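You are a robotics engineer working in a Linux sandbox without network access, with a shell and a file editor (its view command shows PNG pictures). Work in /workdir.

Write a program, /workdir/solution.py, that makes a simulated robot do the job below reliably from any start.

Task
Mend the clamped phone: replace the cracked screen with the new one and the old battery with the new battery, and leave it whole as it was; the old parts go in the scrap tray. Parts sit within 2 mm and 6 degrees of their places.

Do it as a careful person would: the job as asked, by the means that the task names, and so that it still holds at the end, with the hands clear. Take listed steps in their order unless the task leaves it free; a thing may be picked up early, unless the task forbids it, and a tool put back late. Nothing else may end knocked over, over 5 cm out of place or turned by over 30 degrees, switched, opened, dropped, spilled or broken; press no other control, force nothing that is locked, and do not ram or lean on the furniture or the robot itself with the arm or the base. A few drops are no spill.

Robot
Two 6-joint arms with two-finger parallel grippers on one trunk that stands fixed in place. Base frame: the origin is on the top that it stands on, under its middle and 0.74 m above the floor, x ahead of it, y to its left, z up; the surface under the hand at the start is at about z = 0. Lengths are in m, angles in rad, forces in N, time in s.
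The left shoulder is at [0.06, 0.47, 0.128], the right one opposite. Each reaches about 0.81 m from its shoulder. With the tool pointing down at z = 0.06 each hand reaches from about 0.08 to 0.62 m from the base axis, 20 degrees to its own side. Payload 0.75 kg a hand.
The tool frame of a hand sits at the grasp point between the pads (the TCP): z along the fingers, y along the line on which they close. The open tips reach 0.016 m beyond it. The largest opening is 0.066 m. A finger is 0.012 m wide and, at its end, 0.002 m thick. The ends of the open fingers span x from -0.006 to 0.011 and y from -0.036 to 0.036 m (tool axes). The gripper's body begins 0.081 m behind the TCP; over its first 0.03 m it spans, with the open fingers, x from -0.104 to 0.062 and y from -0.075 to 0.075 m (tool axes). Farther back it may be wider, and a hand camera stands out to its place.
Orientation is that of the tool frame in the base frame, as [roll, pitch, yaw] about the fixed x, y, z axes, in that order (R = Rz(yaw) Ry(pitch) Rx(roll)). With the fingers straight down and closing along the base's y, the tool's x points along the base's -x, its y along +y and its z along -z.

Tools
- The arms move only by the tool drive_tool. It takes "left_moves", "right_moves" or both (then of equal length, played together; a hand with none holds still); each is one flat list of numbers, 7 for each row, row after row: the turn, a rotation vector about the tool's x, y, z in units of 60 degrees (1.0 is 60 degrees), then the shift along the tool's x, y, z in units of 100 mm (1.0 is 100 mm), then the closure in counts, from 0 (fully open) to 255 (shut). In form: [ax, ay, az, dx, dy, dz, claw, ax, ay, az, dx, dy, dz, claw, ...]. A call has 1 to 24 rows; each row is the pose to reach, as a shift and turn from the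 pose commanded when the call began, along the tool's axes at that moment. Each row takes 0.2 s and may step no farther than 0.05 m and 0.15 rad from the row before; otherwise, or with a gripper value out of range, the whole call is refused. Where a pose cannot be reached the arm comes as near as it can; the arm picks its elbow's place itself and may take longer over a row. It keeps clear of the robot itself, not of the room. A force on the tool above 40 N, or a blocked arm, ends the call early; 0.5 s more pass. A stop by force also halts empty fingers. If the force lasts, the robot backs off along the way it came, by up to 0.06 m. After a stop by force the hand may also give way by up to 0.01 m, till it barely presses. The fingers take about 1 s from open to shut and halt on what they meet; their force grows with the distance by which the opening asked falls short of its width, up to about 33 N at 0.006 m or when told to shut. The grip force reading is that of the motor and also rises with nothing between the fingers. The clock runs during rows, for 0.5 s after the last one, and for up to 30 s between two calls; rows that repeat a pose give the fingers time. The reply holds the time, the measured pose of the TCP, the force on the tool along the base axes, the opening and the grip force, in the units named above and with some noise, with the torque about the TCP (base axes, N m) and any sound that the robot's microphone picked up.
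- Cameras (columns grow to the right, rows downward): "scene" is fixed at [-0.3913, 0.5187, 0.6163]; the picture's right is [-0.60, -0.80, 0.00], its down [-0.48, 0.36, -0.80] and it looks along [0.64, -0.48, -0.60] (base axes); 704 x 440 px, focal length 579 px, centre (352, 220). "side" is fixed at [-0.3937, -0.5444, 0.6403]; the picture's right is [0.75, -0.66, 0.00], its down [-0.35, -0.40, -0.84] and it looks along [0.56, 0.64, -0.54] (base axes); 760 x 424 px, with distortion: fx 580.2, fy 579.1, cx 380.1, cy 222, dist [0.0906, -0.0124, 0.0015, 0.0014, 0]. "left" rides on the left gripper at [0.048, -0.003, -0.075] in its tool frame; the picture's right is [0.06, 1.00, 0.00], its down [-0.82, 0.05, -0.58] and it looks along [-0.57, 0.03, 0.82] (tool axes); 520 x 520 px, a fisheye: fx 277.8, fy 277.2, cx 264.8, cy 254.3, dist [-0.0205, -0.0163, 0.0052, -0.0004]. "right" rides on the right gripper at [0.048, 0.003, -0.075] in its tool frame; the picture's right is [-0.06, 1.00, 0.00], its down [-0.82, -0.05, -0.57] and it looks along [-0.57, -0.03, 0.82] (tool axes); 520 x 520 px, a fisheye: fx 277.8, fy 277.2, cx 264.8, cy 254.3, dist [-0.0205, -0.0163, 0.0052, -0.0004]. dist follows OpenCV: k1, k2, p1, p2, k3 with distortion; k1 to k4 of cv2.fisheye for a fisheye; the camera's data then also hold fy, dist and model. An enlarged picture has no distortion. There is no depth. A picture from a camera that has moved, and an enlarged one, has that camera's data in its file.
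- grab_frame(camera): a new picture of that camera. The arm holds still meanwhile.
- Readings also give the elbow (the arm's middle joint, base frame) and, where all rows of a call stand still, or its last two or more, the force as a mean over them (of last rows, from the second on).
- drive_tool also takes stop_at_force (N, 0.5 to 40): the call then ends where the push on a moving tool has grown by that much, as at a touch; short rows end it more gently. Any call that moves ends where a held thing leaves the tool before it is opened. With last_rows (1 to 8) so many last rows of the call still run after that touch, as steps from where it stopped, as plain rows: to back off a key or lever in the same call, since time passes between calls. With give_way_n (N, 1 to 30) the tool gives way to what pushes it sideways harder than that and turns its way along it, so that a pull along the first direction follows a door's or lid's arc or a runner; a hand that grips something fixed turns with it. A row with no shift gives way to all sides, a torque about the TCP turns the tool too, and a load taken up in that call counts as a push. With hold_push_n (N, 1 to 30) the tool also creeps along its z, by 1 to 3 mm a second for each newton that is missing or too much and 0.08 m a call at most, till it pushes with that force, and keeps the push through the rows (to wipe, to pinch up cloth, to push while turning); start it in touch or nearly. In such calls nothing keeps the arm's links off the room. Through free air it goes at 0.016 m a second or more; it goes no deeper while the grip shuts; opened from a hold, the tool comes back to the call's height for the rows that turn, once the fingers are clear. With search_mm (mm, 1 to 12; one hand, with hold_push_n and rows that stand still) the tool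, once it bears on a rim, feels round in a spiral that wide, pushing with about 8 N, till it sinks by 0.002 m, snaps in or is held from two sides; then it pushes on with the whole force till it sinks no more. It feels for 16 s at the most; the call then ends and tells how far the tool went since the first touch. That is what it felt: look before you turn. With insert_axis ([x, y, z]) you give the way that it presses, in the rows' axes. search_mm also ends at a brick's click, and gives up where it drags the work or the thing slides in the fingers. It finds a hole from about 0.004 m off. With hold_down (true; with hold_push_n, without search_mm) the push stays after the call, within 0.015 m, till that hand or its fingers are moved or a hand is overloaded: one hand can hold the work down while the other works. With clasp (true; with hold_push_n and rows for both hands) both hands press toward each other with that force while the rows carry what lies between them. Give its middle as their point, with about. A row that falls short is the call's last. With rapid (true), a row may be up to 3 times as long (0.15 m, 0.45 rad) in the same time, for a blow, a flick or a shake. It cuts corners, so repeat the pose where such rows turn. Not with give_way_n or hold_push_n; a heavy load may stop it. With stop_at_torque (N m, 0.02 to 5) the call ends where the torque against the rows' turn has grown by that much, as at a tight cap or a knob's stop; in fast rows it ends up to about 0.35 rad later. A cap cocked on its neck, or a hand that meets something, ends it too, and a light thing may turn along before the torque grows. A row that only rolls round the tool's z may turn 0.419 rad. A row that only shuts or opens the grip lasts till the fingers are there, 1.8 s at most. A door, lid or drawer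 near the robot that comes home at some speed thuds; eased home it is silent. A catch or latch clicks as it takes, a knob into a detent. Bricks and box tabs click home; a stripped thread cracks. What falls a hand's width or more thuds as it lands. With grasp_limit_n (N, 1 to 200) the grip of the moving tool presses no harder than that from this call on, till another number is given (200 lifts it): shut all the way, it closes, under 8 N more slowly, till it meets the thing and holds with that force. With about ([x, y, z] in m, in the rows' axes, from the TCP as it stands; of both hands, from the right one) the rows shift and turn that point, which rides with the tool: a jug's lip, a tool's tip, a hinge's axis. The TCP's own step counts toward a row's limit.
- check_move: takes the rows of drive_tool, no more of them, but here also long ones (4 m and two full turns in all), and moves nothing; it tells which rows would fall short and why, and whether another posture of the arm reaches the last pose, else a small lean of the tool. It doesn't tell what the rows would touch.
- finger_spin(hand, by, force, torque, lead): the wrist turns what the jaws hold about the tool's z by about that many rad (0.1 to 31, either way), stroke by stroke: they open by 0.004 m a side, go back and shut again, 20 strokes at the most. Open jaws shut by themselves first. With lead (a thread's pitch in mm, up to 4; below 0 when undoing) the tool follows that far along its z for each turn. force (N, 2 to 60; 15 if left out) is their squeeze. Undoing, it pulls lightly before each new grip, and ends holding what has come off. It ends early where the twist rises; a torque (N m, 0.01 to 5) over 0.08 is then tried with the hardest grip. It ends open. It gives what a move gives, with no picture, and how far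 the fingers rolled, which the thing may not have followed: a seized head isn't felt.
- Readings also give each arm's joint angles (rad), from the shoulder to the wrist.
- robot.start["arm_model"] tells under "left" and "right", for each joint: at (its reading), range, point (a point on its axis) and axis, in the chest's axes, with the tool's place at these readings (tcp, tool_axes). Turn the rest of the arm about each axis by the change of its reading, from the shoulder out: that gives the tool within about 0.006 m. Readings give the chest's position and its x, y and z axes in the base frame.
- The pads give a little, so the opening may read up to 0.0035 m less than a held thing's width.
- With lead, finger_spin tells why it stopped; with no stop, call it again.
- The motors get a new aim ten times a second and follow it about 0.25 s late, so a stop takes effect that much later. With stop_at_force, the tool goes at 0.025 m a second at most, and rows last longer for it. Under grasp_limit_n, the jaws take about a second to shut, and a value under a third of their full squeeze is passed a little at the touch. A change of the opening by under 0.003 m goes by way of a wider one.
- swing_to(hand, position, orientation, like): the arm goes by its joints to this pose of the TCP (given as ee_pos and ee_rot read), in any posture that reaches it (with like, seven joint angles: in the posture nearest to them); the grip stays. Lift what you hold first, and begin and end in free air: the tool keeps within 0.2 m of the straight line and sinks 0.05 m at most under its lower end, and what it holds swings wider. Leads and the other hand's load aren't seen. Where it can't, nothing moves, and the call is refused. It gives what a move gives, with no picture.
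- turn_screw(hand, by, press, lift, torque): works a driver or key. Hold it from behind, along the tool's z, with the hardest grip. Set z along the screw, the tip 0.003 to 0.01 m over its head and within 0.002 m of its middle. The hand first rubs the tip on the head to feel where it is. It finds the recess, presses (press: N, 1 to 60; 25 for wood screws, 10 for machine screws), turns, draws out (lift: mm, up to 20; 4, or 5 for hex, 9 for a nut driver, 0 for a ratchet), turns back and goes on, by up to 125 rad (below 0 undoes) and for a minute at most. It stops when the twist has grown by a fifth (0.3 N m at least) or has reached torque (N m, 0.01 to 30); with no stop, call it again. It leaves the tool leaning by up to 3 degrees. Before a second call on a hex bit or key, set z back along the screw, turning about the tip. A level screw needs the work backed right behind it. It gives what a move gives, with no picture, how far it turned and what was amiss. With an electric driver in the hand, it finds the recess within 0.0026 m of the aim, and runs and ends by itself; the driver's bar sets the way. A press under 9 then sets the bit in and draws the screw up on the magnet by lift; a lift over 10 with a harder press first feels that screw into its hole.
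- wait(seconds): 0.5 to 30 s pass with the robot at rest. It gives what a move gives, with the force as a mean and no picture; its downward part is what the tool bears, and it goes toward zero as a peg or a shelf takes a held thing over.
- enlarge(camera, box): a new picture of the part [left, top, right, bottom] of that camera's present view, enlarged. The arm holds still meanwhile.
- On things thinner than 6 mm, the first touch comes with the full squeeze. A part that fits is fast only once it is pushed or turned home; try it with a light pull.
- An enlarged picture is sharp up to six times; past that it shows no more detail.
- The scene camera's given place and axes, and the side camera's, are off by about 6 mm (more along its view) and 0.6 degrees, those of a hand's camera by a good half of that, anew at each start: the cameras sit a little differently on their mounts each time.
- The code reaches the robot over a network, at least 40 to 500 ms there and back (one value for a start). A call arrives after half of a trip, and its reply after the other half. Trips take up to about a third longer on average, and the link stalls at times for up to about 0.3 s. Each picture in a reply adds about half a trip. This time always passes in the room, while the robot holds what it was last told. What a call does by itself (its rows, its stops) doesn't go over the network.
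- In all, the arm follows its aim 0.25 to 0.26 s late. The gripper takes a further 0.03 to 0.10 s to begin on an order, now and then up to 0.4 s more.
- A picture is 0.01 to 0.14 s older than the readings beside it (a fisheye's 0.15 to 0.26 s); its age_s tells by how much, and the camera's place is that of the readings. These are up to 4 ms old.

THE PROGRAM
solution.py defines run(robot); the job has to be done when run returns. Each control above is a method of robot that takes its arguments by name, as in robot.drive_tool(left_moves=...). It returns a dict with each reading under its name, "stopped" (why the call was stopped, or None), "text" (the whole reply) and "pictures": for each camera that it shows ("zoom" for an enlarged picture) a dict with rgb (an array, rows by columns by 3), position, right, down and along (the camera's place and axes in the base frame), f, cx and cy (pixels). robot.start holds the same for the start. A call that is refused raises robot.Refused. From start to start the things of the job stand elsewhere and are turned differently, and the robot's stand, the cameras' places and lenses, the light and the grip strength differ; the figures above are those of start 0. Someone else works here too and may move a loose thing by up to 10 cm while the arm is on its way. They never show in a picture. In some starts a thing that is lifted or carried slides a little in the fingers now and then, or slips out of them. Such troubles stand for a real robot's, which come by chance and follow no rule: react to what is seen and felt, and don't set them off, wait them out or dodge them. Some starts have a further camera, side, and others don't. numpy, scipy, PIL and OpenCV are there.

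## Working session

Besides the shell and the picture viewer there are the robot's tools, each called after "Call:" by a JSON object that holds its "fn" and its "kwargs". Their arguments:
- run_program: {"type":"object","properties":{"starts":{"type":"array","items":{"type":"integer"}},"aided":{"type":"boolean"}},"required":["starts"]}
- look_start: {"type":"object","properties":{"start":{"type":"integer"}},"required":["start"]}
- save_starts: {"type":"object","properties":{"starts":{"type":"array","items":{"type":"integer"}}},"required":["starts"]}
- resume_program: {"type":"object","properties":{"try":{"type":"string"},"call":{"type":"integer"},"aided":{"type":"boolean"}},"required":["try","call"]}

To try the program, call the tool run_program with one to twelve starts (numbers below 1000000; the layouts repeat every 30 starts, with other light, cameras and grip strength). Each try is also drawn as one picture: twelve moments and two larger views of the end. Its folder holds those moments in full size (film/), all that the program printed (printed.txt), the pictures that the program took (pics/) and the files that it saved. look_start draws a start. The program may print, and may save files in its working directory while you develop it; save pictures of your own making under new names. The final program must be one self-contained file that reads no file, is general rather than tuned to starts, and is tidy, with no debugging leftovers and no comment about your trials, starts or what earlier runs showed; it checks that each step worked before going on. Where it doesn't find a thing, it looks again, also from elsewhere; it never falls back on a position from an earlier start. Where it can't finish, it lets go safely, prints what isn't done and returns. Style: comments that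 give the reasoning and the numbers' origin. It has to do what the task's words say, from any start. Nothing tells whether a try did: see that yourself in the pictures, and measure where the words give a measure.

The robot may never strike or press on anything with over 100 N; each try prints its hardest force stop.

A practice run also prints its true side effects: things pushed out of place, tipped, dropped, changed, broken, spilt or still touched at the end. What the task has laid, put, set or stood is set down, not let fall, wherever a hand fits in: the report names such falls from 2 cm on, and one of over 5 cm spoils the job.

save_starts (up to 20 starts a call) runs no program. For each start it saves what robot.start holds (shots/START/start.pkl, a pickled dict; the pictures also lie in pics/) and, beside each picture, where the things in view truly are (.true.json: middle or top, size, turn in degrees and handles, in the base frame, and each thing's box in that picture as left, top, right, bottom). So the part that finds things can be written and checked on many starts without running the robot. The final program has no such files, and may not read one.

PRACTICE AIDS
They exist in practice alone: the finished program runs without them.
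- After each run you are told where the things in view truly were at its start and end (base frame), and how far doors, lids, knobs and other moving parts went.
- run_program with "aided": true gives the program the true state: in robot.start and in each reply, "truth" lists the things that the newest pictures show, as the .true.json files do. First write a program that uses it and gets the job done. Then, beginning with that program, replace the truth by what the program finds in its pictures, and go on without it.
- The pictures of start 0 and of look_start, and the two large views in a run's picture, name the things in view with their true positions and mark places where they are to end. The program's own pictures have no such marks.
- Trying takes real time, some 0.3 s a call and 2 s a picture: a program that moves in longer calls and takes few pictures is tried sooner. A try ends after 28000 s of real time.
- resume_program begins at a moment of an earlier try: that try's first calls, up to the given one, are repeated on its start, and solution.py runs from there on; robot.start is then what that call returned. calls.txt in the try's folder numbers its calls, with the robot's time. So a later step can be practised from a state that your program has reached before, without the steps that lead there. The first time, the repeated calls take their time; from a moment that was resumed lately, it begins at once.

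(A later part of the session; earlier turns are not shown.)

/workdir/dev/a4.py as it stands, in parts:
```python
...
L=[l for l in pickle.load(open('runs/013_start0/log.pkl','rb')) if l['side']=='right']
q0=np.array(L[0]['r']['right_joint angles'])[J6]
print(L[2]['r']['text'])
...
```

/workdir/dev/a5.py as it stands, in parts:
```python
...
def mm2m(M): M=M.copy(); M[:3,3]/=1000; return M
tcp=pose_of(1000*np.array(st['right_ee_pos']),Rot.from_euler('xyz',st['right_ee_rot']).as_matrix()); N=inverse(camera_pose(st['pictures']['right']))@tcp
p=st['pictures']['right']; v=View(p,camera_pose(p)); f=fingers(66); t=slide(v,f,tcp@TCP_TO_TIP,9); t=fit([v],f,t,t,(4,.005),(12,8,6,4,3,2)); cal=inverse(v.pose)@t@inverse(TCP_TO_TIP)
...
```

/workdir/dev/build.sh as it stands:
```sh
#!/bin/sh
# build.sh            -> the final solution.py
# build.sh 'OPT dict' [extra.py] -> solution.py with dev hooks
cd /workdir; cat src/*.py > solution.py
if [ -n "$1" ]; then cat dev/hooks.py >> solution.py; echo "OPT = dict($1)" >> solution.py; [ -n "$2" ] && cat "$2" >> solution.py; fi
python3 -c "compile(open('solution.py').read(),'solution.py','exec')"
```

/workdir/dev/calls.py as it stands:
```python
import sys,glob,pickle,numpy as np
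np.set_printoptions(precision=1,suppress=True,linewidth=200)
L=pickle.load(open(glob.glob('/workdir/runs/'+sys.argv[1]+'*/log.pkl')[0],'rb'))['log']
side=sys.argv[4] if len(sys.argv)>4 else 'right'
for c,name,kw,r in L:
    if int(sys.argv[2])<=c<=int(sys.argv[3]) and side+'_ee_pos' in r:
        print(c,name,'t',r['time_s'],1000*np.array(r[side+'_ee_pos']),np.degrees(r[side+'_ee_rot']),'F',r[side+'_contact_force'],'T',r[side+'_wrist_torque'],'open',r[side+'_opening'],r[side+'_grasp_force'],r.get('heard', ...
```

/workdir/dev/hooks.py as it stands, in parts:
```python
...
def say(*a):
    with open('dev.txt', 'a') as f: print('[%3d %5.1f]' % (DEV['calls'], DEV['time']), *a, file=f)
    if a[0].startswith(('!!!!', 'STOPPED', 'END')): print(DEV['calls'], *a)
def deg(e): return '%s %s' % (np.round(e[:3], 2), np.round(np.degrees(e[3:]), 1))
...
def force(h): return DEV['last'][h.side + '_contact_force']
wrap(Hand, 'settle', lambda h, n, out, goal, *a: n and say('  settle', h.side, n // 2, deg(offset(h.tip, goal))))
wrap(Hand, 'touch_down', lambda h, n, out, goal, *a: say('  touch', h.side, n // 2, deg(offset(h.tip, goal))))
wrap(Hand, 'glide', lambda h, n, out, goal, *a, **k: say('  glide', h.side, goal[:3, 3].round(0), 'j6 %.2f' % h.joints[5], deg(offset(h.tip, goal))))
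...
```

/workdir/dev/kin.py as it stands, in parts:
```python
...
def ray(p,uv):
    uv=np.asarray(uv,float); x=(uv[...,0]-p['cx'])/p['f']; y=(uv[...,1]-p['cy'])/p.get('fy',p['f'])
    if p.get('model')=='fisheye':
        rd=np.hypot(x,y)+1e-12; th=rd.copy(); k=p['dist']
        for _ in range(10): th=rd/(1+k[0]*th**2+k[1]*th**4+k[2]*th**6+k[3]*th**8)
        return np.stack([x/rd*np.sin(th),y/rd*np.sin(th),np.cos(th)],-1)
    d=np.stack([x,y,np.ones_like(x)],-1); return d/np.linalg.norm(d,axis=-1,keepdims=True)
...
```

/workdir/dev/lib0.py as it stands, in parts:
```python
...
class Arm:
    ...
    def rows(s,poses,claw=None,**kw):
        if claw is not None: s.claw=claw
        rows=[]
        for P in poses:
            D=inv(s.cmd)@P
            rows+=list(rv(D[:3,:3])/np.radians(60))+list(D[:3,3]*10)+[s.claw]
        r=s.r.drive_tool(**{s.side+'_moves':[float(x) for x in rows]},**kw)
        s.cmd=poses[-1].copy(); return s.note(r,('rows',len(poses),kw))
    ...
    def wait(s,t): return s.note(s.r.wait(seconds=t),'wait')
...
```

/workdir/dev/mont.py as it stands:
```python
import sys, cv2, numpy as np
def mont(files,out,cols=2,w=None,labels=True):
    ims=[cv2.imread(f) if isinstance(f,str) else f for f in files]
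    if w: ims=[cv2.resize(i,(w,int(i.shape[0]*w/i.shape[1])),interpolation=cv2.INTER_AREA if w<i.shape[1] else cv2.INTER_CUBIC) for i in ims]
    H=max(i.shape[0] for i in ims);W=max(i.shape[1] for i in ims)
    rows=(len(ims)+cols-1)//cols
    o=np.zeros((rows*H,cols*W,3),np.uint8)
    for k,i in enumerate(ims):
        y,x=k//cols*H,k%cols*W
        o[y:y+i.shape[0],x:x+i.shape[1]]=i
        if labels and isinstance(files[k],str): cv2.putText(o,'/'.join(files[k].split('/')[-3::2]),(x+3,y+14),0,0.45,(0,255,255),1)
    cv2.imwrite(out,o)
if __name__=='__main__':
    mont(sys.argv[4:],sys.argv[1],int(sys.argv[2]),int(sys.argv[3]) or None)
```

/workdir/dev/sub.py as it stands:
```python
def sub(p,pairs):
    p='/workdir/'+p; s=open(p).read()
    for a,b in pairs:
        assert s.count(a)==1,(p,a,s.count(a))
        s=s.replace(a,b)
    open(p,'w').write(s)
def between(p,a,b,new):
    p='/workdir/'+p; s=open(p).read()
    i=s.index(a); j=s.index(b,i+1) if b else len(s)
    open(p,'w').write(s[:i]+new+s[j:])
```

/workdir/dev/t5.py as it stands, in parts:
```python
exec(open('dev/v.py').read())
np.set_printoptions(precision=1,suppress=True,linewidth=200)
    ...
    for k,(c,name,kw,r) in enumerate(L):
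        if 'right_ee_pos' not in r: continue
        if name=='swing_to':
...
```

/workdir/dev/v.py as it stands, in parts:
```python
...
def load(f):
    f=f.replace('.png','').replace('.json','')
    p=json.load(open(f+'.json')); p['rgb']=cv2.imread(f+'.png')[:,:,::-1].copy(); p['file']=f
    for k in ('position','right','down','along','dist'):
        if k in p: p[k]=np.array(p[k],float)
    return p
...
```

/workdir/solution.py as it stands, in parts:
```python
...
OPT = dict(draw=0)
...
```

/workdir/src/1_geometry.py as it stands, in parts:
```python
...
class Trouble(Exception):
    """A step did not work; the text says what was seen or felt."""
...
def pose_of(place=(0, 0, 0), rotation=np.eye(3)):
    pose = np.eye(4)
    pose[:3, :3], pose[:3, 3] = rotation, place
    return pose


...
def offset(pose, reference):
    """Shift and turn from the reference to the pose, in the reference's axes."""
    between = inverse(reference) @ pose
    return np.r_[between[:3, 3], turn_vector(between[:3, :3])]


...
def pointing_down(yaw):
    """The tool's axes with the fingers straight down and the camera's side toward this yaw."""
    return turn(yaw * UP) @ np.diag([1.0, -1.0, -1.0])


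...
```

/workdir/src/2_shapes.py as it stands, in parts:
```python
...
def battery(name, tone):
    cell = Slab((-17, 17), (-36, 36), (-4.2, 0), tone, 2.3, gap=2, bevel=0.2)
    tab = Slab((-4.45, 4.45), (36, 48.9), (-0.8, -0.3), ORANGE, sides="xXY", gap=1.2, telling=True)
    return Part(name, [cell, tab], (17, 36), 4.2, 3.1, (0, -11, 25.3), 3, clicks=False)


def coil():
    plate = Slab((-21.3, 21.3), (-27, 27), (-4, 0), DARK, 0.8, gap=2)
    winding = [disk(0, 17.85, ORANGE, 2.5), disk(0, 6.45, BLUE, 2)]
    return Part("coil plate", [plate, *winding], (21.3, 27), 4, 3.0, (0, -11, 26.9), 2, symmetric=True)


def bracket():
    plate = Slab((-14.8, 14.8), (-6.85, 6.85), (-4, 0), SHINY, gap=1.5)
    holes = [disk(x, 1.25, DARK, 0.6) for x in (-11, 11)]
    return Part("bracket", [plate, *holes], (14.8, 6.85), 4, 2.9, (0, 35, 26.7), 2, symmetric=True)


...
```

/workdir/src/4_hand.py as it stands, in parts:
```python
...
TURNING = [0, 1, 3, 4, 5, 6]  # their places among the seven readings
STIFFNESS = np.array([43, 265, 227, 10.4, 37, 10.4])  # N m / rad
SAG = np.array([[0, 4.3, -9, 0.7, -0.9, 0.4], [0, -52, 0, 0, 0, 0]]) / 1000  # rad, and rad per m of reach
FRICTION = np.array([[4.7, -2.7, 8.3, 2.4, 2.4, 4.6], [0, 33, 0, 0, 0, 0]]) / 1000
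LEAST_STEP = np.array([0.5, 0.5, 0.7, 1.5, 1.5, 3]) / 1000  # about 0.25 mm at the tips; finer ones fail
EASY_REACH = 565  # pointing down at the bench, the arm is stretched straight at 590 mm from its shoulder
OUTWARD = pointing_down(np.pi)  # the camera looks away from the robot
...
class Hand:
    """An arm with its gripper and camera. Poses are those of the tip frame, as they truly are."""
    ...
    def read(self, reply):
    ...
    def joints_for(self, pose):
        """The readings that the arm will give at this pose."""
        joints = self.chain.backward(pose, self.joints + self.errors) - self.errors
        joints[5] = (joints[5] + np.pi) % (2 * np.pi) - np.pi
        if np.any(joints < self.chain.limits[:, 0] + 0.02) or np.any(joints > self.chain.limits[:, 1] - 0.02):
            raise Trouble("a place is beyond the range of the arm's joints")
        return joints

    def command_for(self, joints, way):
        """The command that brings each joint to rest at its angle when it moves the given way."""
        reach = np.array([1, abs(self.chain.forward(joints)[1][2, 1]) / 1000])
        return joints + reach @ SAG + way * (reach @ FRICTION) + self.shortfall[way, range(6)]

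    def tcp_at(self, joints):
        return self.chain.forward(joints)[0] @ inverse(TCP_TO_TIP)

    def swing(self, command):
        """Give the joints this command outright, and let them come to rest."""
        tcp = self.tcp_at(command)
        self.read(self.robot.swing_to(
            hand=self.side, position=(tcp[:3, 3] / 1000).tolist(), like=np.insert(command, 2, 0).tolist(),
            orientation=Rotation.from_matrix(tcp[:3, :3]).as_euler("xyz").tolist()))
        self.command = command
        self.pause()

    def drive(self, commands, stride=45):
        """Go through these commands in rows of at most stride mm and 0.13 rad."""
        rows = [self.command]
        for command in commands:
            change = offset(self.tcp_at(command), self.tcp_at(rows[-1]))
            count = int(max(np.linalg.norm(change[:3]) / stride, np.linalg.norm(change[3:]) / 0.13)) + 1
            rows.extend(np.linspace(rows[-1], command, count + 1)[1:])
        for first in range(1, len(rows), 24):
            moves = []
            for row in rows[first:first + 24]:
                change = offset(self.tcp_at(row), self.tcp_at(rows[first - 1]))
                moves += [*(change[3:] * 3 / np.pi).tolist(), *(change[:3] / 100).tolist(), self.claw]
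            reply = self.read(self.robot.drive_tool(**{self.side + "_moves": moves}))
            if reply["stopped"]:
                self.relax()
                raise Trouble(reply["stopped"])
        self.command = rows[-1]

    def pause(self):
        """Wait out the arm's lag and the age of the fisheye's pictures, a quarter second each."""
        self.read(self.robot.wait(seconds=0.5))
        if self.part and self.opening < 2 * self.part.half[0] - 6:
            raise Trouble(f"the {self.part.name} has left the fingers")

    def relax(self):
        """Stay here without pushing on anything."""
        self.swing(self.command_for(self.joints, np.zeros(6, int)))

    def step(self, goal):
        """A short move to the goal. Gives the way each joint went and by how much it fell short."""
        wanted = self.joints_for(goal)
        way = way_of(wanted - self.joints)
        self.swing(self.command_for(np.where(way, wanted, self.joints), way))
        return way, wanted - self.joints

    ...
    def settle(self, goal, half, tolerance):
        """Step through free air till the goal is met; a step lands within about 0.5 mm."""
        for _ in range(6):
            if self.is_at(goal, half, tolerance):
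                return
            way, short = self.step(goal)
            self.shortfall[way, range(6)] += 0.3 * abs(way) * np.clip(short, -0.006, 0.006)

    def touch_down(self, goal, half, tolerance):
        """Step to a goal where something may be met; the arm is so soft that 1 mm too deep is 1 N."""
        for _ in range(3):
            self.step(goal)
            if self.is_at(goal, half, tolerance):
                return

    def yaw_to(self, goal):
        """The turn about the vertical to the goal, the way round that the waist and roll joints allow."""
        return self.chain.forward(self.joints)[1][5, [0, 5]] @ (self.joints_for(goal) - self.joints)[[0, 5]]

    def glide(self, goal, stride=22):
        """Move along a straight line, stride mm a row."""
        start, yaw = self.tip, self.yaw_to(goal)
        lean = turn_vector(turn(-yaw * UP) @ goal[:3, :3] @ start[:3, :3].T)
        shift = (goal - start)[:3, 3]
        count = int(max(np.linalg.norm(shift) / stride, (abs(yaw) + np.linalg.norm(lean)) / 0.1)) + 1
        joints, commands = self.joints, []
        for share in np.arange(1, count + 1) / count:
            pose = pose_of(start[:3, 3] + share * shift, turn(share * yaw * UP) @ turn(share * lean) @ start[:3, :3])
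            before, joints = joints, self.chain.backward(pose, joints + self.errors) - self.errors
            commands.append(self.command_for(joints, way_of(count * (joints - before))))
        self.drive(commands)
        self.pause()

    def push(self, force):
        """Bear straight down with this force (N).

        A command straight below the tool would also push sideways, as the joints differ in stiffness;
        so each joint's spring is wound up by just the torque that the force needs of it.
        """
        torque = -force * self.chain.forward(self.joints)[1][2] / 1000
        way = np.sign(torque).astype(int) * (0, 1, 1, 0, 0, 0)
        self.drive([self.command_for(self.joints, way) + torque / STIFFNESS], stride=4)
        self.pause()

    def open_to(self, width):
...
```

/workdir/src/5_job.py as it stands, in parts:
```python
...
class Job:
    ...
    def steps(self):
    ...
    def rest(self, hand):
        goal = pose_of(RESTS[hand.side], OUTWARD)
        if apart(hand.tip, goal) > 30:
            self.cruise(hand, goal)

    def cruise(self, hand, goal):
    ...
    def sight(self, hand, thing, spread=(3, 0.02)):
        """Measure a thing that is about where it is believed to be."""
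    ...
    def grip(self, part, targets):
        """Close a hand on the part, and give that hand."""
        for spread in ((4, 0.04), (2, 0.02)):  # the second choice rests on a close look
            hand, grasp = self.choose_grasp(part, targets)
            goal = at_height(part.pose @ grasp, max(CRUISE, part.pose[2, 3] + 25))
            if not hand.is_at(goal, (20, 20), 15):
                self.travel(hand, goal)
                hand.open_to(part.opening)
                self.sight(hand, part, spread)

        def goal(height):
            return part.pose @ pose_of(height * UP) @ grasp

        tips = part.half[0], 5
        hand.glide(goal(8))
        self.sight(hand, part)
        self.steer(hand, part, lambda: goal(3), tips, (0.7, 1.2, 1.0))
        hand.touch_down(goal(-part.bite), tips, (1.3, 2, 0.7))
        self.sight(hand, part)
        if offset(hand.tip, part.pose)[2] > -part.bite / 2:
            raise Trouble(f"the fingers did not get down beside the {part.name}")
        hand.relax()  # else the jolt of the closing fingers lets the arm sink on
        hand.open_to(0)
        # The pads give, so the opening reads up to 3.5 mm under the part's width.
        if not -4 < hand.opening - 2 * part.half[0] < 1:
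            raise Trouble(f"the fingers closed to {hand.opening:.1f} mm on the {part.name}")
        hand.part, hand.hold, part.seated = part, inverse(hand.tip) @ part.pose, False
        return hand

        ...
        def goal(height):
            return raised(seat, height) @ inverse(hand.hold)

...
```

```bash
cd /workdir && cat > dev/t6.py <<'E'
exec(open('dev/v.py').read())
np.set_printoptions(precision=1,suppress=True,linewidth=200)
d=sorted(glob.glob('runs/*/steps.pkl'))[-1]
O=pickle.load(open(d,'rb'))
for o in O[:28]: print(o[1],'want',o[3],'short',o[4],'tip',o[5][:3])
sh=np.array([o[4] for o in O]); print(np.corrcoef(sh.T).round(2)*100)
L=pickle.load(open(d.replace('steps','log'),'rb'))['log']
for c,name,kw,r in L[20:26]: print(c,name,r['time_s'],r['right_ee_pos'],r['right_ee_rot'],r['right_joint angles'],kw.get('like') and np.round(kw['like'],4).tolist())
E
python3 dev/t6.py; cat dev/e7.py | sed -n '/class Hand2/,$p' | head -70
```

```text
swing want [ 0.3  1.   1.3 -0.1 -4.   0.6] short [ 0.4 -3.7 -1.6  0.3 -0.7  0.5] tip [0.8 0.1 2.3]
swing want [ -0.2 -10.4   1.    4.3   4.8  -2.1] short [-0.2  1.3 -2.9 -1.6 -2.  -3. ] tip [0.9 0.9 0.2]
swing want [  1.   14.9 -30.3  -3.2  11.3  -2.9] short [-2.9  0.3 -1.3  4.2  0.8 -1.1] tip [-0.1  0.6  0.2]
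swing want [ -0.2 -11.9  27.5  -1.6 -18.4   5.4] short [-0.2 -1.6  1.2  1.4 -4.4 -1.3] tip [0.7 0.1 0.4]
swing want [-4.9 -0.3 -5.2  7.7  3.8 -7.7] short [ 0.4 -0.6  3.7  0.9 -2.1 -2.1] tip [-0.3 -0.6 -0.8]
swing want [ 3.3  7.8 -6.9 -4.   0.3  2.3] short [ 1.2 -2.2  2.8 -1.4 -0.4  2.7] tip [-0.4 -0.5  0.3]
swing want [  1.5  -6.5  16.5  -2.4 -15.1   7.8] short [-0.8  5.3 -9.3  0.9  7.8 -4.2] tip [0.4 0.5 0.1]
swing want [ -1.5   4.  -10.5   3.   19.9  -3.5] short [-1.7  2.6 -6.   1.9  5.6 -2.4] tip [0.1 0.5 0.5]
swing want [-2.7 -2.3  2.9  6.1 -1.6 -9.5] short [ 0.2 -0.5  1.   0.  -0.4 -6.4] tip [-0.1 -0.1 -0. ]
swing want [  2.5   7.4 -12.3  -4.1  -0.4  -8.6] short [-2.  -1.1  0.7  3.9  0.2 -5.6] tip [-0.2  0.1  0.3]
swing want [-6.1  4.8 -0.5  5.6  1.2 -8.5] short [ 3.  -2.7  2.6 -4.3 -0.5  2.6] tip [-0.2 -0.7  0.6]
swing want [  3.9 -14.2  15.1   0.9  -0.4   6.2] short [ 0.5  3.  -3.7  0.9  1.1  1.9] tip [ 0.7 -0.2 -0.5]
swing want [-1.9  7.3 -3.  -0.8 -6.7  0.8] short [ 1.4 -0.7  1.7 -0.   0.1 -0.1] tip [-0.2 -0.8 -0.1]
swing want [ 7.8 -3.6 -4.3 -2.3  9.1 -1.2] short [-0.7 -0.4  3.9  0.7 -1.3 -1.4] tip [-0.8 -0.1 -1. ]
drive want [-0.2  4.4 -1.6 -4.4 -3.6 11.2] short [-0.1 -0.6  0.5 -0.1  5.1  1.5] tip [-1.1 -0.4  0.2]
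drive want [-1.  -2.8 -2.5  4.5 15.4 -2.9] short [ 2.   2.   4.1 -0.8 -2.4 -2. ] tip [-0.4 -1.  -2.2]
drive want [-3.   3.4 -4.4  0.8  6.2 -7.3] short [ 2.6  1.6 -0.6 -0.8  2.5  3.5] tip [ 0.  -1.2 -0.6]
drive want [  1.5   3.9  10.4   0.3 -14.3   0.7] short [-0.6 -0.5 -6.8  1.8  3.6  0.4] tip [1.1 0.3 2.2]
drive want [  5.5   2.9 -22.6  -2.9  16.2   5.7] short [ 1.  -2.8  1.6 -1.  -1.6  0.8] tip [ 0.2 -0.3  1. ]
drive want [ -2.1  -7.1  22.7  -3.8 -16.5   2.1] short [ 1.8 -0.7 -0.  -2.6 -3.   3.8] tip [ 0.8 -0.1  0.3]
drive want [ 1.8 -5.7 -0.4  4.6  2.2 -5.4] short [-1.1  6.2 -2.1  0.   3.   0.6] tip [-0.6  0.4 -2.5]
drive want [ -0.6  11.6 -15.8  -0.1   8.4   5.4] short [ 1.9 -3.6  5.3 -1.9 -3.8  0.1] tip [-0.2 -0.7  0.2]
drive want [  6.   -6.8  14.9 -10.6  -5.5   9.4] short [ 0.1 -0.8 -1.  -0.4 -1.4 -1.4] tip [0.6 0.3 0.7]
drive want [  0.7   7.8 -13.7   2.5   0.5  -4.5] short [-1.6 -1.  -1.   2.5  2.  -5.7] tip [-0.2  0.2  0.8]
drive want [ -7.6 -14.    6.3   5.4   5.   -9.5] short [ 1.9  2.  -5.6 -1.   2.7 -0.8] tip [ 1.  -0.4  0.6]
drive want [ 3.2  7.3 -7.6 -0.8  2.1 -9.8] short [-0.3  0.9 -4.  -0.   3.  -4.5] tip [0.3 0.3 0.7]
drive want [-3.1  1.6 -7.4  4.7  9.3 -3.4] short [-0.7 -2.9  2.   3.8 -1.4 -0.8] tip [ 0.1 -0.4  0.8]
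drive want [  2.2   1.7  14.5  -2.4 -22.2  -1.5] short [-1.9  0.3 -7.   3.5  2.9 -0.7] tip [1.1 0.7 1.8]
[[100.  -3.   2. -63.  -4.  36.]
 [ -3. 100. -62.  -0.  60.  -5.]
 [  2. -62. 100.  -2. -81.   3.]
 [-63.  -0.  -2. 100.  11. -25.]
 [ -4.  60. -81.  11. 100.   6.]
 [ 36.  -5.   3. -25.   6. 100.]]
21 swing_to 26.3 [0.2497, 0.0047, 0.0839] [-3.135, 0.005, -1.58] [1.192, 0.588, 0.0, 1.187, -0.005, 1.361, -0.37] [1.1959, 0.5549, 0.0, 1.1794, -0.0048, 1.3627, -0.3689]
22 wait 27.5 [0.2496, 0.0044, 0.0844] [-3.135, 0.007, -1.58] [1.192, 0.586, 0.0, 1.189, -0.005, 1.358, -0.37] None
23 swing_to 28.5 [0.2485, 0.0029, 0.085] [-3.14, -0.003, -1.579] [1.192, 0.586, 0.0, 1.187, -0.002, 1.372, -0.37] [1.1859, 0.5818, 0.0, 1.1615, 0.0021, 1.3795, -0.3774]
24 wait 29.7 [0.2487, 0.0029, 0.085] [-3.14, -0.003, -1.579] [1.192, 0.586, 0.0, 1.185, -0.002, 1.372, -0.372] None
25 swing_to 30.6 [0.2488, 0.0027, 0.085] [3.138, 0.0, -1.58] [1.189, 0.586, 0.0, 1.187, 0.003, 1.37, -0.375] [1.1848, 0.549, 0.0, 1.1871, 0.0063, 1.3675, -0.3845]
26 wait 31.8 [0.2489, 0.0026, 0.0853] [3.138, 0.0, -1.58] [1.189, 0.585, 0.0, 1.189, 0.003, 1.37, -0.375] None
class Hand2(Hand):
    def __init__(s,robot,side):
        Hand.__init__(s,robot,side); s.bias=np.zeros((3,6))
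    def q(s): return s.K.ik(s.pose(),np.array(s.last[s.side+'_joint angles'])[J6])
    def band(s,q):
        r=abs(s.K.fk(q)[1][2,1])
        return np.array([0,-52*r+4.3,-9,0.7,-0.9,0.4])*1e-3, np.array([4.7,33*r-2.7,8.3,2.4,2.4,4.6])*1e-3
    def now(s):
        P=s.pose(); C=P@inv(s.N); return T(s.dR@C[:3,:3],C[:3,3]+s.dp)@s.cal
    def read_goal(s,G):
        C=G@inv(s.cal); return T(s.dR.T@C[:3,:3],C[:3,3]-s.dp)@s.N
    def step(s,G,learn=True):
        q=s.q(); qg=s.K.ik(s.read_goal(G),q); sag,f=s.band(qg); d=qg-q; j=np.arange(6)
        sd=np.where(np.abs(d)>np.array([.5,.5,.7,1.5,1.5,3])*1e-3,np.sign(d),0).astype(int)
        c=np.where(sd!=0,qg+sag+sd*f+s.bias[sd,j],q+sag)
        s.swing(s.K.fk(c)[0]); s.wait(0.5)
        if learn and np.abs(d).max()<0.1: s.bias[sd,j]+=np.where(sd!=0,0.25*np.clip(qg-s.q(),-.004,.004),0)
    def off(s,G):
        P=s.now(); tip=np.array([4.3,0,16])*MM
        return np.r_[(app(P,tip)-app(G,tip))*1e3,np.degrees(rv(P[:3,:3]@G[:3,:3].T))]
    def settle(s,G,tol=(0.5,0.5,0.5),n=8):
        for i in range(n):
            s.step(G); e=s.off(G)
            if (np.abs(e[:3])<tol).all() and np.abs(e[3:]).max()<0.6: break
        print(' settle',i+1,e.round(2))
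    def tip(s,x,y,z,H,yaw=-90):
        R=down(np.radians(yaw)); return T(R,app(H,np.array([x,y,z])*MM)-R@np.array([4.3,0,16])*MM)
    def grip(s,mm,**kw):
        s.rows([s.cmd]*2,claw=int(round(255*(1-mm/66))),**kw)
def resume(robot,start,side='right',claw=0,dp=(-10.8,3.5,6.3),dR=(1.85,-1.15,-3.65)):
    st=pickle.load(open('/workdir/shots/%d/start.pkl'%start,'rb')); now=robot.start; robot.start=st
    A=Hand2(robot,side); A.last=now; A.claw=claw; A.dp=np.array(dp)*MM; A.dR=ex(np.radians(dR)); A.cmd=A.pose(); robot.start=now
    return A
def heard(A): return [l for l in A.last['text'].splitlines() if not l.startswith(('left','right','chest','time_s'))]
```

```bash
cd /workdir && cat > dev/x1.py <<'E'
def exp(robot):
    job=JOB; h=job.right; h.relax()
    base=pose_of((250,0,70),pointing_down(-np.pi/2)); job.cruise(h,base)
    qb=h.joints_for(base); dq=np.array([8,10,18,8,-22,10])*1e-3; way=np.sign(dq).astype(int)
    back=h.command_for(qb-dq,-way); cmd=h.command_for(qb,way)
    def show(tag): say(tag,((h.joints-qb)*1e3).round(1),offset(h.tip,base)[:3].round(1))
    for k in range(8):
        h.swing(back); h.swing(cmd); show('A swing')
    for k in range(5): h.swing(cmd); show('B again')
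    h.swing(back); h.swing(cmd); show('C')
    for k in range(3): h.read(robot.wait(seconds=3)); show('C wait')
    for k in range(4): h.drive([cmd]); h.pause(); show('C drive0')
    for k in range(8):
        h.drive([back]); h.pause(); h.drive([cmd]); h.pause(); show('D drive')
    h.relax(); show('E relax')
    for k in range(4): h.drive([h.command]); h.pause(); show('E drive0')
OPT['main']=exp
E
dev/build.sh 'draw=0' dev/x1.py
```

```text
(no output)
```

Call:
{"fn": "run_program", "kwargs": {"starts": [4], "aided": true}}

```text
start 4: the program ran to its end; ended at 126 s after 107 calls; force stops 0; side effects: none; picture: runs/024_start4/film.png
truly, at the start (base frame, m): new battery middle [0.347, 0.314, 0.014], turned -101.0 degrees; new screen middle [0.202, 0.262, 0.006], turned 168.0 degrees; cracked screen middle [0.293, 0.06, 0.027], turned -90.0 degrees; scrap top [0.318, -0.185, 0.004], turned -90.0 degrees; scrap tray middle [0.318, -0.185, 0.012], turned -90.0 degrees; parts board middle [0.433, 0.06, 0.006], turned -90.0 degrees; parts board middle [0.307, 0.323, 0.006], turned -101.0 degrees; leaflet middle [0.608, 0.116, 0.133], turned -91.0 degrees
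truly, at the end (base frame, m): new battery middle [0.347, 0.314, 0.014], turned -101.0 degrees; new screen middle [0.202, 0.262, 0.006], turned 168.0 degrees; cracked screen middle [0.293, 0.06, 0.027], turned -90.0 degrees; scrap top [0.318, -0.185, 0.004], turned -90.0 degrees; parts board middle [0.433, 0.06, 0.006], turned -90.0 degrees; scrap tray middle [0.318, -0.185, 0.012], turned -90.0 degrees; parts board middle [0.307, 0.323, 0.006], turned -101.0 degrees; leaflet middle [0.608, 0.116, 0.133], turned -91.0 degrees
107 END cpu 0
```

```bash
cd /workdir && grep -v glide runs/024_start4/dev.txt | cut -c12-
```

```text
 A swing [ 1.5 -0.2 11.9  1.5 -5.7  0.4] [1.5 1.8 3.4]
 A swing [ 1.8 -3.   9.  -0.6 -6.2  4.1] [0.6 1.1 1.1]
 A swing [-0.4  3.3 -1.7  2.6  1.6 -0.7] [-0.1  0.4  1.2]
 A swing [ 3.2 -0.2  5.  -0.6 -5.1  3.5] [-0.3  1.5  1.4]
 A swing [ 1.1 -0.2  4.8 -0.6 -4.8 -0.6] [0.1 0.5 1.3]
 A swing [ 0.4  0.3  4.2  2.7 -1.3  2.1] [0.5 1.1 1.4]
 A swing [ 3.4  0.9  1.5 -2.3 -1.1  4.1] [-0.3  1.3  0.9]
 A swing [-0.7  2.1  1.4  2.6 -0.4  0. ] [0.3 0.4 1.5]
 B again [-0.1  3.2  0.9  1.9  0.9  0.7] [0.5 0.6 1.9]
 B again [ 0.3  2.5  4.1  1.9 -1.6  1.1] [0.7 0.9 2.5]
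 B again [ 0.6  2.2  6.1  2.8 -2.8  2.2] [0.8 1.3 2.9]
 B again [ 1.1  2.9  5.9  2.5 -2.4  2.8] [0.8 1.5 3.2]
 B again [ 0.9  2.4  7.8  2.5 -3.8  2.7] [1.  1.5 3.5]
 C [ 0.6  1.2  3.4  2.6 -1.4  0.3] [0.3 1.1 1.6]
 C wait [ 0.9  1.2  6.3  2.3 -3.5  0.6] [0.6 1.3 2.5]
 C wait [ 1.7  1.9  7.5  1.5 -3.5  1.7] [0.9 1.7 3.2]
 C wait [ 1.2  2.9  8.2  3.4 -4.4  0.7] [0.9 1.8 3.9]
 C drive0 [ 1.9  4.3  6.8  2.7 -2.6  1.5] [0.9 2.  4.2]
 C drive0 [ 2.1  4.5  6.4  2.7 -2.4  1.8] [0.8 2.1 4.2]
 C drive0 [ 2.3  4.5  7.1  2.7 -3.1  2. ] [0.8 2.2 4.4]
 C drive0 [ 2.8  6.   5.3  1.9 -0.8  2.6] [0.8 2.3 4.6]
 D drive [ 0.7  3.1 -2.3  1.9  4.2  2.5] [0.2 0.9 0.9]
 D drive [ 4.1  3.   5.6 -0.4 -3.4  5.3] [0.2 2.2 3.2]
 D drive [ 0.5  1.1  4.8  1.9 -6.3 -3.7] [-0.2  0.6  2. ]
 D drive [-0.5  4.8 -0.1  1.9  0.4 -4.6] [0.3 0.2 2.4]
 D drive [ 2.1 -3.6  8.6  0.6 -4.8  2.2] [0.6 1.5 0.7]
 D drive [ 0.6 -4.8  9.4  3.4 -3.2  0.2] [1.1 1.6 0.3]
 D drive [-0.  -1.7  4.6  2.3 -4.2 -1.3] [0.1 0.5 0.5]
 D drive [ 1.2  1.  -2.1  2.8  6.5  0.9] [ 0.4  1.5 -0.1]
 E relax [ 1.4  1.  -1.7  3.6  4.3  0.9] [-0.1  1.6 -0. ]
 E drive0 [ 1.4  0.9 -1.9  3.6  4.5  0.9] [-0.1  1.6 -0.1]
 E drive0 [ 1.4  0.8 -2.1  3.6  4.8  0.9] [-0.1  1.6 -0.2]
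 E drive0 [ 1.4  0.7 -2.3  3.6  5.1  0.9] [-0.1  1.6 -0.3]
 E drive0 [ 1.4  0.7 -2.5  3.6  5.4  0.9] [-0.1  1.6 -0.4]
 END cpu 0
```

```bash
cd /workdir && cat > dev/t6.py <<'E'
exec(open('dev/v.py').read())
np.set_printoptions(precision=1,suppress=True,linewidth=200)
d='runs/024_start4'
L=pickle.load(open(d+'/log.pkl','rb'))['log']; st=pickle.load(open(glob.glob(d+'/state99*')[0],'rb'))['start']
class R: start=st
h=Hand(R,'right'); ref=None
for c,name,kw,r in L:
    if name=='wait' and c>10:
        h.read(r); raw=np.array(r['right_joint angles'])[TURNING]
        if ref is None and c>11: ref=raw
        if ref is not None: print(c,'raw',(raw-ref)*1e3,'from pose',(h.joints-ref)*1e3,'pose-FK(raw)',offset(h.tcp_at(h.joints),h.tcp_at(raw))[:3],'left',r['left_ee_pos'])
E
python3 dev/t6.py
```

```text
12 raw [0. 0. 0. 0. 0. 0.] from pose [-0.6 -1.6  2.7 -0.7 -2.9 -1.5] pose-FK(raw) [ 0.2 -0.4 -0. ] left [0.2792, 0.2184, 0.3004]
14 raw [-12. -15. -28. -12.  24.  -7.] from pose [-11.7 -13.8 -30.  -11.2  27.1  -7.8] pose-FK(raw) [0.  0.3 0. ] left [0.2792, 0.2184, 0.3004]
16 raw [ 0. -5.  0. -2. -4.  1.] from pose [-0.3 -4.5 -0.1 -2.8 -3.4  2.2] pose-FK(raw) [ 0.2 -0.3  0.2] left [0.2792, 0.2184, 0.3004]
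18 raw [-12. -14. -28. -11.  26.  -9.] from pose [-11.9 -14.  -26.9 -10.3  24.6 -10.1] pose-FK(raw) [-0.1  0.2  0.3] left [0.2792, 0.2183, 0.3004]
20 raw [-2.  0. -8.  0.  1. -2.] from pose [ -2.5   1.9 -10.8   0.4   4.4  -2.6] pose-FK(raw) [ 0.1 -0.2  0.1] left [0.2792, 0.2183, 0.3004]
22 raw [-10. -14. -33. -12.  27.  -7.] from pose [-11.8 -15.  -32.6 -11.5  26.4  -7.8] pose-FK(raw) [ 0.3 -0.8 -0.4] left [0.2793, 0.2183, 0.3004]
24 raw [ 0. -3. -1. -2. -4.  1.] from pose [ 1.  -1.6 -4.1 -2.8 -2.3  1.6] pose-FK(raw) [-0.5  0.2 -0.2] left [0.2793, 0.2183, 0.3004]
26 raw [-12. -12. -29. -11.  27.  -9.] from pose [-11.2 -11.4 -30.4 -11.   27.3 -10.2] pose-FK(raw) [-0.4  0.3 -0.1] left [0.2793, 0.2183, 0.3004]
28 raw [-2. -1. -3. -2. -2. -2.] from pose [-1.1 -1.7 -4.3 -2.8 -2.  -2.5] pose-FK(raw) [-0.5  0.2 -0.7] left [0.2793, 0.2183, 0.3004]
30 raw [-10. -12. -33. -11.  29.  -7.] from pose [-10.4 -11.1 -32.4 -11.4  29.8  -9.4] pose-FK(raw) [ 0.4 -0.1  0.7] left [0.2793, 0.2183, 0.3004]
32 raw [-2.  0. -7.  1.  3.  0.] from pose [-1.7 -1.1 -4.9  0.4  1.5  0.2] pose-FK(raw) [0.2 0.1 0. ] left [0.2793, 0.2183, 0.3004]
34 raw [-12. -12. -31.  -9.  29.  -9.] from pose [-12.2 -10.3 -33.3  -9.2  29.9  -8.6] pose-FK(raw) [-0.3 -0.2  0.2] left [0.2793, 0.2183, 0.3004]
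36 raw [ 2. -1. -7. -5.  0.  3.] from pose [ 1.3 -0.5 -7.6 -4.5  1.7  2.2] pose-FK(raw) [ 0.3 -0.2  0.1] left [0.2793, 0.2183, 0.3004]
38 raw [-12. -15. -28.  -9.  26.  -9.] from pose [-12.2 -14.9 -27.1  -9.5  23.8  -8.5] pose-FK(raw) [-0.1 -0.3  0.3] left [0.2793, 0.2183, 0.3004]
40 raw [-2.  0. -5.  0.  1.  0.] from pose [-2.8  0.7 -7.7  0.4  2.5 -1.9] pose-FK(raw) [-0.2 -0.4 -0.4] left [0.2793, 0.2183, 0.3004]
42 raw [-2.  0. -5.  0.  1.  0.] from pose [-2.2  1.8 -8.3 -0.4  3.8 -1.2] pose-FK(raw) [-0.1 -0.3 -0. ] left [0.2793, 0.2183, 0.3004]
44 raw [-2.  0. -5.  0.  1.  0.] from pose [-1.8  1.1 -5.  -0.4  1.2 -0.8] pose-FK(raw) [0.1 0.  0.6] left [0.2793, 0.2183, 0.3004]
46 raw [-2.  0. -3.  0.  1.  0.] from pose [-1.5  0.8 -3.1  0.6 -0.   0.3] pose-FK(raw) [-0.3  0.3  0.4] left [0.2793, 0.2183, 0.3004]
48 raw [-2.  2. -3.  1.  1.  0.] from pose [-1.   1.4 -3.2  0.2  0.4  0.9] pose-FK(raw) [-0.3  0.2 -0.3] left [0.2793, 0.2183, 0.3004]
50 raw [-2.  2. -3.  1.  1.  0.] from pose [-1.2  1.  -1.4  0.2 -1.   0.8] pose-FK(raw) [-0.1  0.2 -0. ] left [0.2793, 0.2183, 0.3004]
52 raw [-10. -15. -24. -11.  22.  -6.] from pose [-11.2 -16.2 -24.9 -10.5  22.5  -6.3] pose-FK(raw) [ 0.  -0.5 -0.9] left [0.2793, 0.2183, 0.3004]
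54 raw [-2.  0. -5.  0.  1.  0.] from pose [-1.5 -0.2 -5.8  0.4  1.4 -1.6] pose-FK(raw) [-0.2  0.2 -0.3] left [0.2793, 0.2183, 0.3004]
55 raw [-2.  0. -5.  0.  0.  0.] from pose [-1.2 -0.2 -2.8  0.  -0.7 -1.3] pose-FK(raw) [0.3 0.5 0.6] left [0.2793, 0.2182, 0.3004]
56 raw [ 0.  0. -3.  0.  0.  0.] from pose [-0.4  0.5 -1.6 -0.7 -0.7 -0.2] pose-FK(raw) [ 0.3 -0.2  0.7] left [0.2793, 0.2182, 0.3004]
57 raw [ 0.  2. -1.  0.  0.  1.] from pose [-0.9  1.5 -1.   1.2 -1.6 -1.2] pose-FK(raw) [-0.2 -0.3 -0.2] left [0.2793, 0.2182, 0.3004]
59 raw [ 0.  2. -1.  0.  0.  1.] from pose [-0.3  2.9 -2.3  0.4  0.3 -0.3] pose-FK(raw) [-0.2 -0.1  0.1] left [0.2793, 0.2182, 0.3004]
61 raw [ 0.  2. -1.  0.  0.  1.] from pose [-0.   3.1 -2.7  0.4  0.4 -0.1] pose-FK(raw) [-0.3 -0.   0.1] left [0.2793, 0.2182, 0.3003]
63 raw [ 0.  2. -1.  0.  0.  1.] from pose [ 0.2  3.1 -2.1  0.4 -0.3  0.1] pose-FK(raw) [-0.3  0.1  0.3] left [0.2793, 0.2182, 0.3003]
65 raw [ 0.  4. -1.  0.  0.  1.] from pose [ 0.6  4.6 -3.9 -0.3  2.   0.7] pose-FK(raw) [-0.4  0.1 -0.6] left [0.2793, 0.2182, 0.3003]
67 raw [-12. -14. -28. -11.  24.  -7.] from pose [-12.6 -13.3 -27.8 -10.3  24.7  -7.8] pose-FK(raw) [ 0.3 -0.   0.4] left [0.2793, 0.2182, 0.3003]
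69 raw [ -2.   0. -10.   0.   5.   1.] from pose [ -1.5   1.7 -11.4  -0.3   7.1   0.6] pose-FK(raw) [0.  0.2 0.4] left [0.2793, 0.2182, 0.3003]
71 raw [-14. -14. -35.  -9.  31. -18.] from pose [-14.1 -12.5 -35.6  -8.3  32.4 -17.6] pose-FK(raw) [0.1 0.2 0.6] left [0.2793, 0.2182, 0.3003]
73 raw [ 2.  0. -3. -2.  0.  3.] from pose [ 1.9  1.6 -3.5 -2.6 -0.6  3.5] pose-FK(raw) [-0.1 -0.2  0.7] left [0.2793, 0.2182, 0.3003]
75 raw [-14. -14. -29. -11.  26. -14.] from pose [-13.4 -14.5 -28.2  -9.8  25.3 -13.6] pose-FK(raw) [-0.2  0.5 -0. ] left [0.2793, 0.2182, 0.3003]
77 raw [-2. -1. -3.  0. -4. -4.] from pose [-1.6 -0.3 -4.3 -0.4 -3.5 -5.5] pose-FK(raw) [-0.2  0.  -0. ] left [0.2793, 0.2182, 0.3003]
79 raw [-12. -12. -29. -11.  26. -13.] from pose [-11.4 -11.7 -30.  -11.   27.1 -11.5] pose-FK(raw) [-0.1  0.3 -0.1] left [0.2793, 0.2182, 0.3003]
81 raw [-3.  2. -8.  0.  1. -6.] from pose [-2.6  3.3 -9.2 -0.4  3.2 -6.5] pose-FK(raw) [0.1 0.2 0.3] left [0.2793, 0.2182, 0.3003]
83 raw [-14. -17. -24.  -9.  24. -14.] from pose [-13.8 -15.8 -26.   -8.3  26.1 -14.4] pose-FK(raw) [-0.1  0.2  0. ] left [0.2793, 0.2182, 0.3003]
85 raw [ 0. -7.  2. -2. -4.  0.] from pose [-0.  -5.  -0.6 -1.7 -2.   0.3] pose-FK(raw) [-0.2 -0.   0.3] left [0.2793, 0.2182, 0.3003]
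87 raw [-12. -21. -22.  -9.  24. -11.] from pose [-11.6 -21.2 -22.   -8.7  23.1 -10. ] pose-FK(raw) [-0.3  0.2 -0.1] left [0.2793, 0.2182, 0.3003]
89 raw [-2. -7.  0.  1.  0. -2.] from pose [-1.5 -6.2  0.2  1.2 -0.4 -1.7] pose-FK(raw) [-0.1  0.3  0.5] left [0.2793, 0.2182, 0.3003]
91 raw [-10. -14. -33.  -9.  31.  -9.] from pose [-11.1 -14.4 -31.7  -8.8  31.4  -9.6] pose-FK(raw) [ 0.6 -0.3  0.2] left [0.2793, 0.2182, 0.3003]
93 raw [-2. -3. -3.  0. -2. -2.] from pose [-2.2 -3.1 -4.6  0.  -1.4 -3.2] pose-FK(raw) [-0.2 -0.2 -0.5] left [0.2793, 0.2182, 0.3003]
95 raw [-14. -15. -28.  -9.  27. -11.] from pose [-13.7 -13.2 -30.1  -9.1  29.5 -11.2] pose-FK(raw) [-0.   0.1  0.3] left [0.2793, 0.2182, 0.3003]
97 raw [ -2.   0. -12.   0.   8.  -2.] from pose [ -0.9  -0.4 -11.3   0.6   9.3  -1. ] pose-FK(raw) [0.2 0.8 0. ] left [0.2793, 0.2182, 0.3003]
99 raw [ -2.   0. -10.   1.   7.  -2.] from pose [ -0.7  -0.5 -10.8   1.3   7.1  -0.9] pose-FK(raw) [-0.5  0.6 -0.5] left [0.2793, 0.2182, 0.3003]
101 raw [ -2.   0. -10.   1.   7.  -2.] from pose [ -0.7  -0.5 -11.    1.3   7.4  -0.9] pose-FK(raw) [-0.5  0.6 -0.6] left [0.2793, 0.2182, 0.3003]
103 raw [ -2.  -1. -10.   1.   7.  -2.] from pose [ -0.7  -0.6 -11.2   1.3   7.6  -0.9] pose-FK(raw) [-0.4  0.6 -0.2] left [0.2793, 0.2182, 0.3003]
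105 raw [ -2.  -1. -10.   1.   7.  -2.] from pose [ -0.7  -0.7 -11.4   1.3   7.9  -0.9] pose-FK(raw) [-0.4  0.6 -0.3] left [0.2793, 0.2182, 0.3003]
107 raw [ -2.  -1. -10.   1.   7.  -2.] from pose [ -0.7  -0.8 -11.6   1.3   8.2  -0.9] pose-FK(raw) [-0.4  0.6 -0.4] left [0.2793, 0.2182, 0.3003]
```

```bash
cd /workdir && python3 dev/calls.py 022_start4 116 125 left; python3 dev/calls.py 022_start0 108 117 left;  python3 dev/calls.py 022_start0 160 167 left; python3 dev/calls.py 022_start0 219 226 right
```

```text
116 wait t 148.7 [293.9  54.1  42.3] [-175.5    0.1   95.1] F [-2.8, 3.6, 0.1] T [0.0, 0.02, 0.03] open 0.0488 0.0  
117 swing_to t 149.7 [294.3  52.7  43.7] [-175.5    0.4   95.1] F [2.0, -0.9, -3.3] T [0.05, -0.04, -0.04] open 0.0488 0.1  
118 wait t 150.9 [294.3  52.4  44.1] [-175.5    0.5   95.1] F [1.5, -1.7, -2.5] T [0.02, -0.04, -0.05] open 0.0488 0.1  
121 swing_to t 152.6 [294.7  51.8  44.3] [-175.7    0.7   95.1] F [1.5, -1.6, -1.1] T [-0.06, 0.02, -0.02] open 0.0488 0.0  
122 wait t 153.8 [294.7  51.9  44.4] [-175.7    0.7   95.1] F [1.3, -1.6, 0.0] T [-0.1, 0.0, -0.02] open 0.0488 0.0  
123 drive_tool t 155.6 [294.   51.8  44.5] [-175.5    0.6   95.2] F [0.6, -0.7, -0.1] T [0.01, 0.03, 0.0] open 0.042 24.0  
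124 drive_tool t 157.8 [293.2  51.9  64.1] [-175.3    0.6   95. ] F [-0.1, -1.1, -3.0] T [-0.05, -0.04, -0.03] open 0.0404 24.4 pop 
125 wait t 159.0 [293.9  51.4  65.4] [-175.5    0.8   95. ] F [1.5, -2.3, -1.8] T [0.07, 0.03, -0.03] open 0.0182 0.1  
109 swing_to t 133.6 [246.5  -1.1  42.4] [-179.4   -0.4   88.8] F [0.2, -0.6, 2.4] T [0.04, 0.04, -0.07] open 0.0489 0.0  
110 wait t 134.7 [246.7  -0.8  41.7] [-179.4   -0.5   88.8] F [1.6, 0.1, 0.9] T [0.05, 0.04, -0.05] open 0.0489 0.0  
113 swing_to t 136.2 [246.7  -0.9  41.4] [-179.4   -0.5   88.8] F [0.0, 0.1, -1.6] T [-0.11, -0.04, 0.0] open 0.0489 0.0  
114 wait t 137.3 [246.7  -0.9  41.5] [-179.4   -0.4   88.8] F [-0.7, -0.3, -0.9] T [-0.09, -0.08, -0.02] open 0.0489 0.1  
115 drive_tool t 138.6 [245.5  -1.   41.7] [-179.3   -0.5   88.7] F [-0.1, 1.5, 0.1] T [-0.08, -0.08, -0.02] open 0.042 32.4  
116 drive_tool t 140.8 [245.2   0.5  61.4] [-179.3   -0.6   88.7] F [0.1, -0.7, -2.7] T [-0.04, 0.02, 0.03] open 0.042 32.5 pop 
117 wait t 142.0 [245.    0.6  62.2] [-179.3   -0.5   88.7] F [0.1, -1.1, -3.0] T [-0.08, 0.0, 0.01] open 0.042 32.9  
160 wait t 190.5 [245.9  44.8  41.9] [-179.7   -0.2   88.9] F [0.1, -1.0, 2.5] T [0.04, 0.06, -0.03] open 0.0359 0.1  
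163 swing_to t 192.0 [245.6  44.9  41.7] [-179.7   -0.2   89. ] F [-0.7, 0.1, -0.7] T [0.07, -0.01, 0.04] open 0.0359 0.1  
164 wait t 193.1 [245.7  44.7  41.8] [-179.7   -0.1   89. ] F [0.2, -1.0, -0.1] T [0.1, 0.02, -0.02] open 0.0359 0.2  
165 drive_tool t 194.4 [245.3  44.7  41.8] [-179.6   -0.1   89. ] F [0.2, -0.8, -0.3] T [0.1, 0.01, -0.01] open 0.0292 32.8  
166 drive_tool t 196.4 [245.2  45.3  62.1] [-179.6   -0.2   89. ] F [-1.2, -0.3, -3.2] T [-0.08, -0.05, 0.0] open 0.0292 33.3 pop 
167 wait t 197.6 [245.2  45.1  62.6] [-179.6   -0.1   89. ] F [0.4, -0.4, -3.2] T [-0.02, -0.02, 0.0] open 0.0292 33.3  
219 wait t 256.1 [245.6  -5.4  35.8] [179.   -1.8 -86.3] F [-2.5, -3.5, 0.9] T [0.08, -0.02, 0.02] open 0.04 0.5  
222 swing_to t 257.6 [245.5  -5.8  35.8] [179.   -2.  -86.3] F [-1.2, -1.8, -0.6] T [0.07, -0.09, 0.0] open 0.04 0.1  
223 wait t 258.7 [245.5  -5.8  35.9] [179.   -2.  -86.3] F [-0.9, -1.4, -0.3] T [0.08, 0.01, -0.01] open 0.04 0.0  
224 drive_tool t 259.9 [246.3  -5.6  36. ] [179.1  -1.8 -86.3] F [2.0, 2.7, 1.5] T [-0.16, 0.06, 0.01] open 0.0329 32.5  
225 drive_tool t 262.2 [245.8  -5.7  57.8] [179.   -1.8 -86.3] F [-0.8, -0.7, -3.4] T [0.08, -0.06, -0.05] open 0.0329 32.8  
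226 wait t 263.3 [245.8  -5.3  59.4] [179.1  -1.7 -86.3] F [0.7, 0.8, -3.2] T [0.02, -0.05, -0.01] open 0.0329 33.3  
```

```bash
cd /workdir && python3 - <<'E'
exec(open('dev/sub.py').read())
sub('src/4_hand.py',[
('[[4.7, -2.7, 8.3, 2.4, 2.4, 4.6],','[[4.0, -3.6, 6.4, 2.0, 1.4, 4.0],'),
('''LEAST_STEP = np.array([0.5, 0.5, 0.7, 1.5, 1.5, 3]) / 1000  # about 0.25 mm at the tips; finer ones fail
''','''LEAST_STEP = np.array([0.8, 0.5, 0.7, 2.0, 1.0, 3.0]) / 1000  # about 0.3 mm at the tips; finer ones only scatter
STILL = np.zeros(6, int)
'''),
('''        self.command = rows[-1]
''','''        self.command = rows[-1]
        if self.part and self.opening < 2 * self.part.half[0] - 6:
            raise Trouble(f"the {self.part.name} has left the fingers")

    def arrive(self, commands, joints):
        """Drive, give the joints time to follow, and then slacken their springs, or they would creep on."""
        self.drive(commands + 3 * commands[-1:] + [self.command_for(joints, STILL)])
'''),
('''        self.command = command
        self.pause()
''','''        self.command = command
'''),
('''    def pause(self):
        """Wait out the arm's lag and the age of the fisheye's pictures, a quarter second each."""
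        self.read(self.robot.wait(seconds=0.5))
        if self.part and self.opening < 2 * self.part.half[0] - 6:
            raise Trouble(f"the {self.part.name} has left the fingers")

''',''),
('np.zeros(6, int)))','STILL))'),
('''        self.swing(self.command_for(np.where(way, wanted, self.joints), way))
''','''        self.arrive([self.command_for(np.where(way, wanted, self.joints), way)], wanted)
'''),
('''        for _ in range(6):
            if self.is_at''','''        for _ in range(10):
            if self.is_at'''),
('+= 0.3 * abs(way)','+= 0.15 * abs(way)'),
('''        self.drive(commands)
        self.pause()
''','''        self.arrive(commands, joints)
'''),
('''        self.drive([self.command_for(self.joints, way) + torque / STIFFNESS], stride=4)
        self.pause()
''','''        self.drive(3 * [self.command_for(self.joints, way) + torque / STIFFNESS], stride=4)
'''),
('"""Give the joints this command outright, and let them come to rest."""','"""Give the joints this command outright."""')])
sub('src/2_shapes.py',[('4.2, 3.1, (0, -11, 25.3)','4.2, 4.2, (0, -11, 25.3)'),('(21.3, 27), 4, 3.0,','(21.3, 27), 4, 4.0,'),('(14.8, 6.85), 4, 2.9,','(14.8, 6.85), 4, 4.0,')])
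sub('src/5_job.py',[('''        hand.touch_down(goal(-part.bite), tips, (1.3, 2, 0.7))
        self.sight(hand, part)
        if offset(hand.tip, part.pose)[2] > -part.bite / 2:
            raise Trouble(f"the fingers did not get down beside the {part.name}")
        hand.relax()  # else the jolt of the closing fingers lets the arm sink on
''','''        for _ in range(3):
            hand.touch_down(goal(-part.bite), tips, (1.5, 2, 0.6))
            self.sight(hand, part)
            if abs(offset(hand.tip, part.pose)[2] + part.bite) < 0.7:
                break
        else:
            raise Trouble(f"the fingers did not get down beside the {part.name}")
''')])
sub('dev/hooks.py',[("h.side, n // 2, deg(offset(h.tip, goal))))\nwrap(Hand, 'touch","h.side, n, deg(offset(h.tip, goal))))\nwrap(Hand, 'touch"),("'  touch', h.side, n // 2,","'  touch', h.side, n,")])
E
dev/build.sh 'draw=1'
```

```text
(no output)
```

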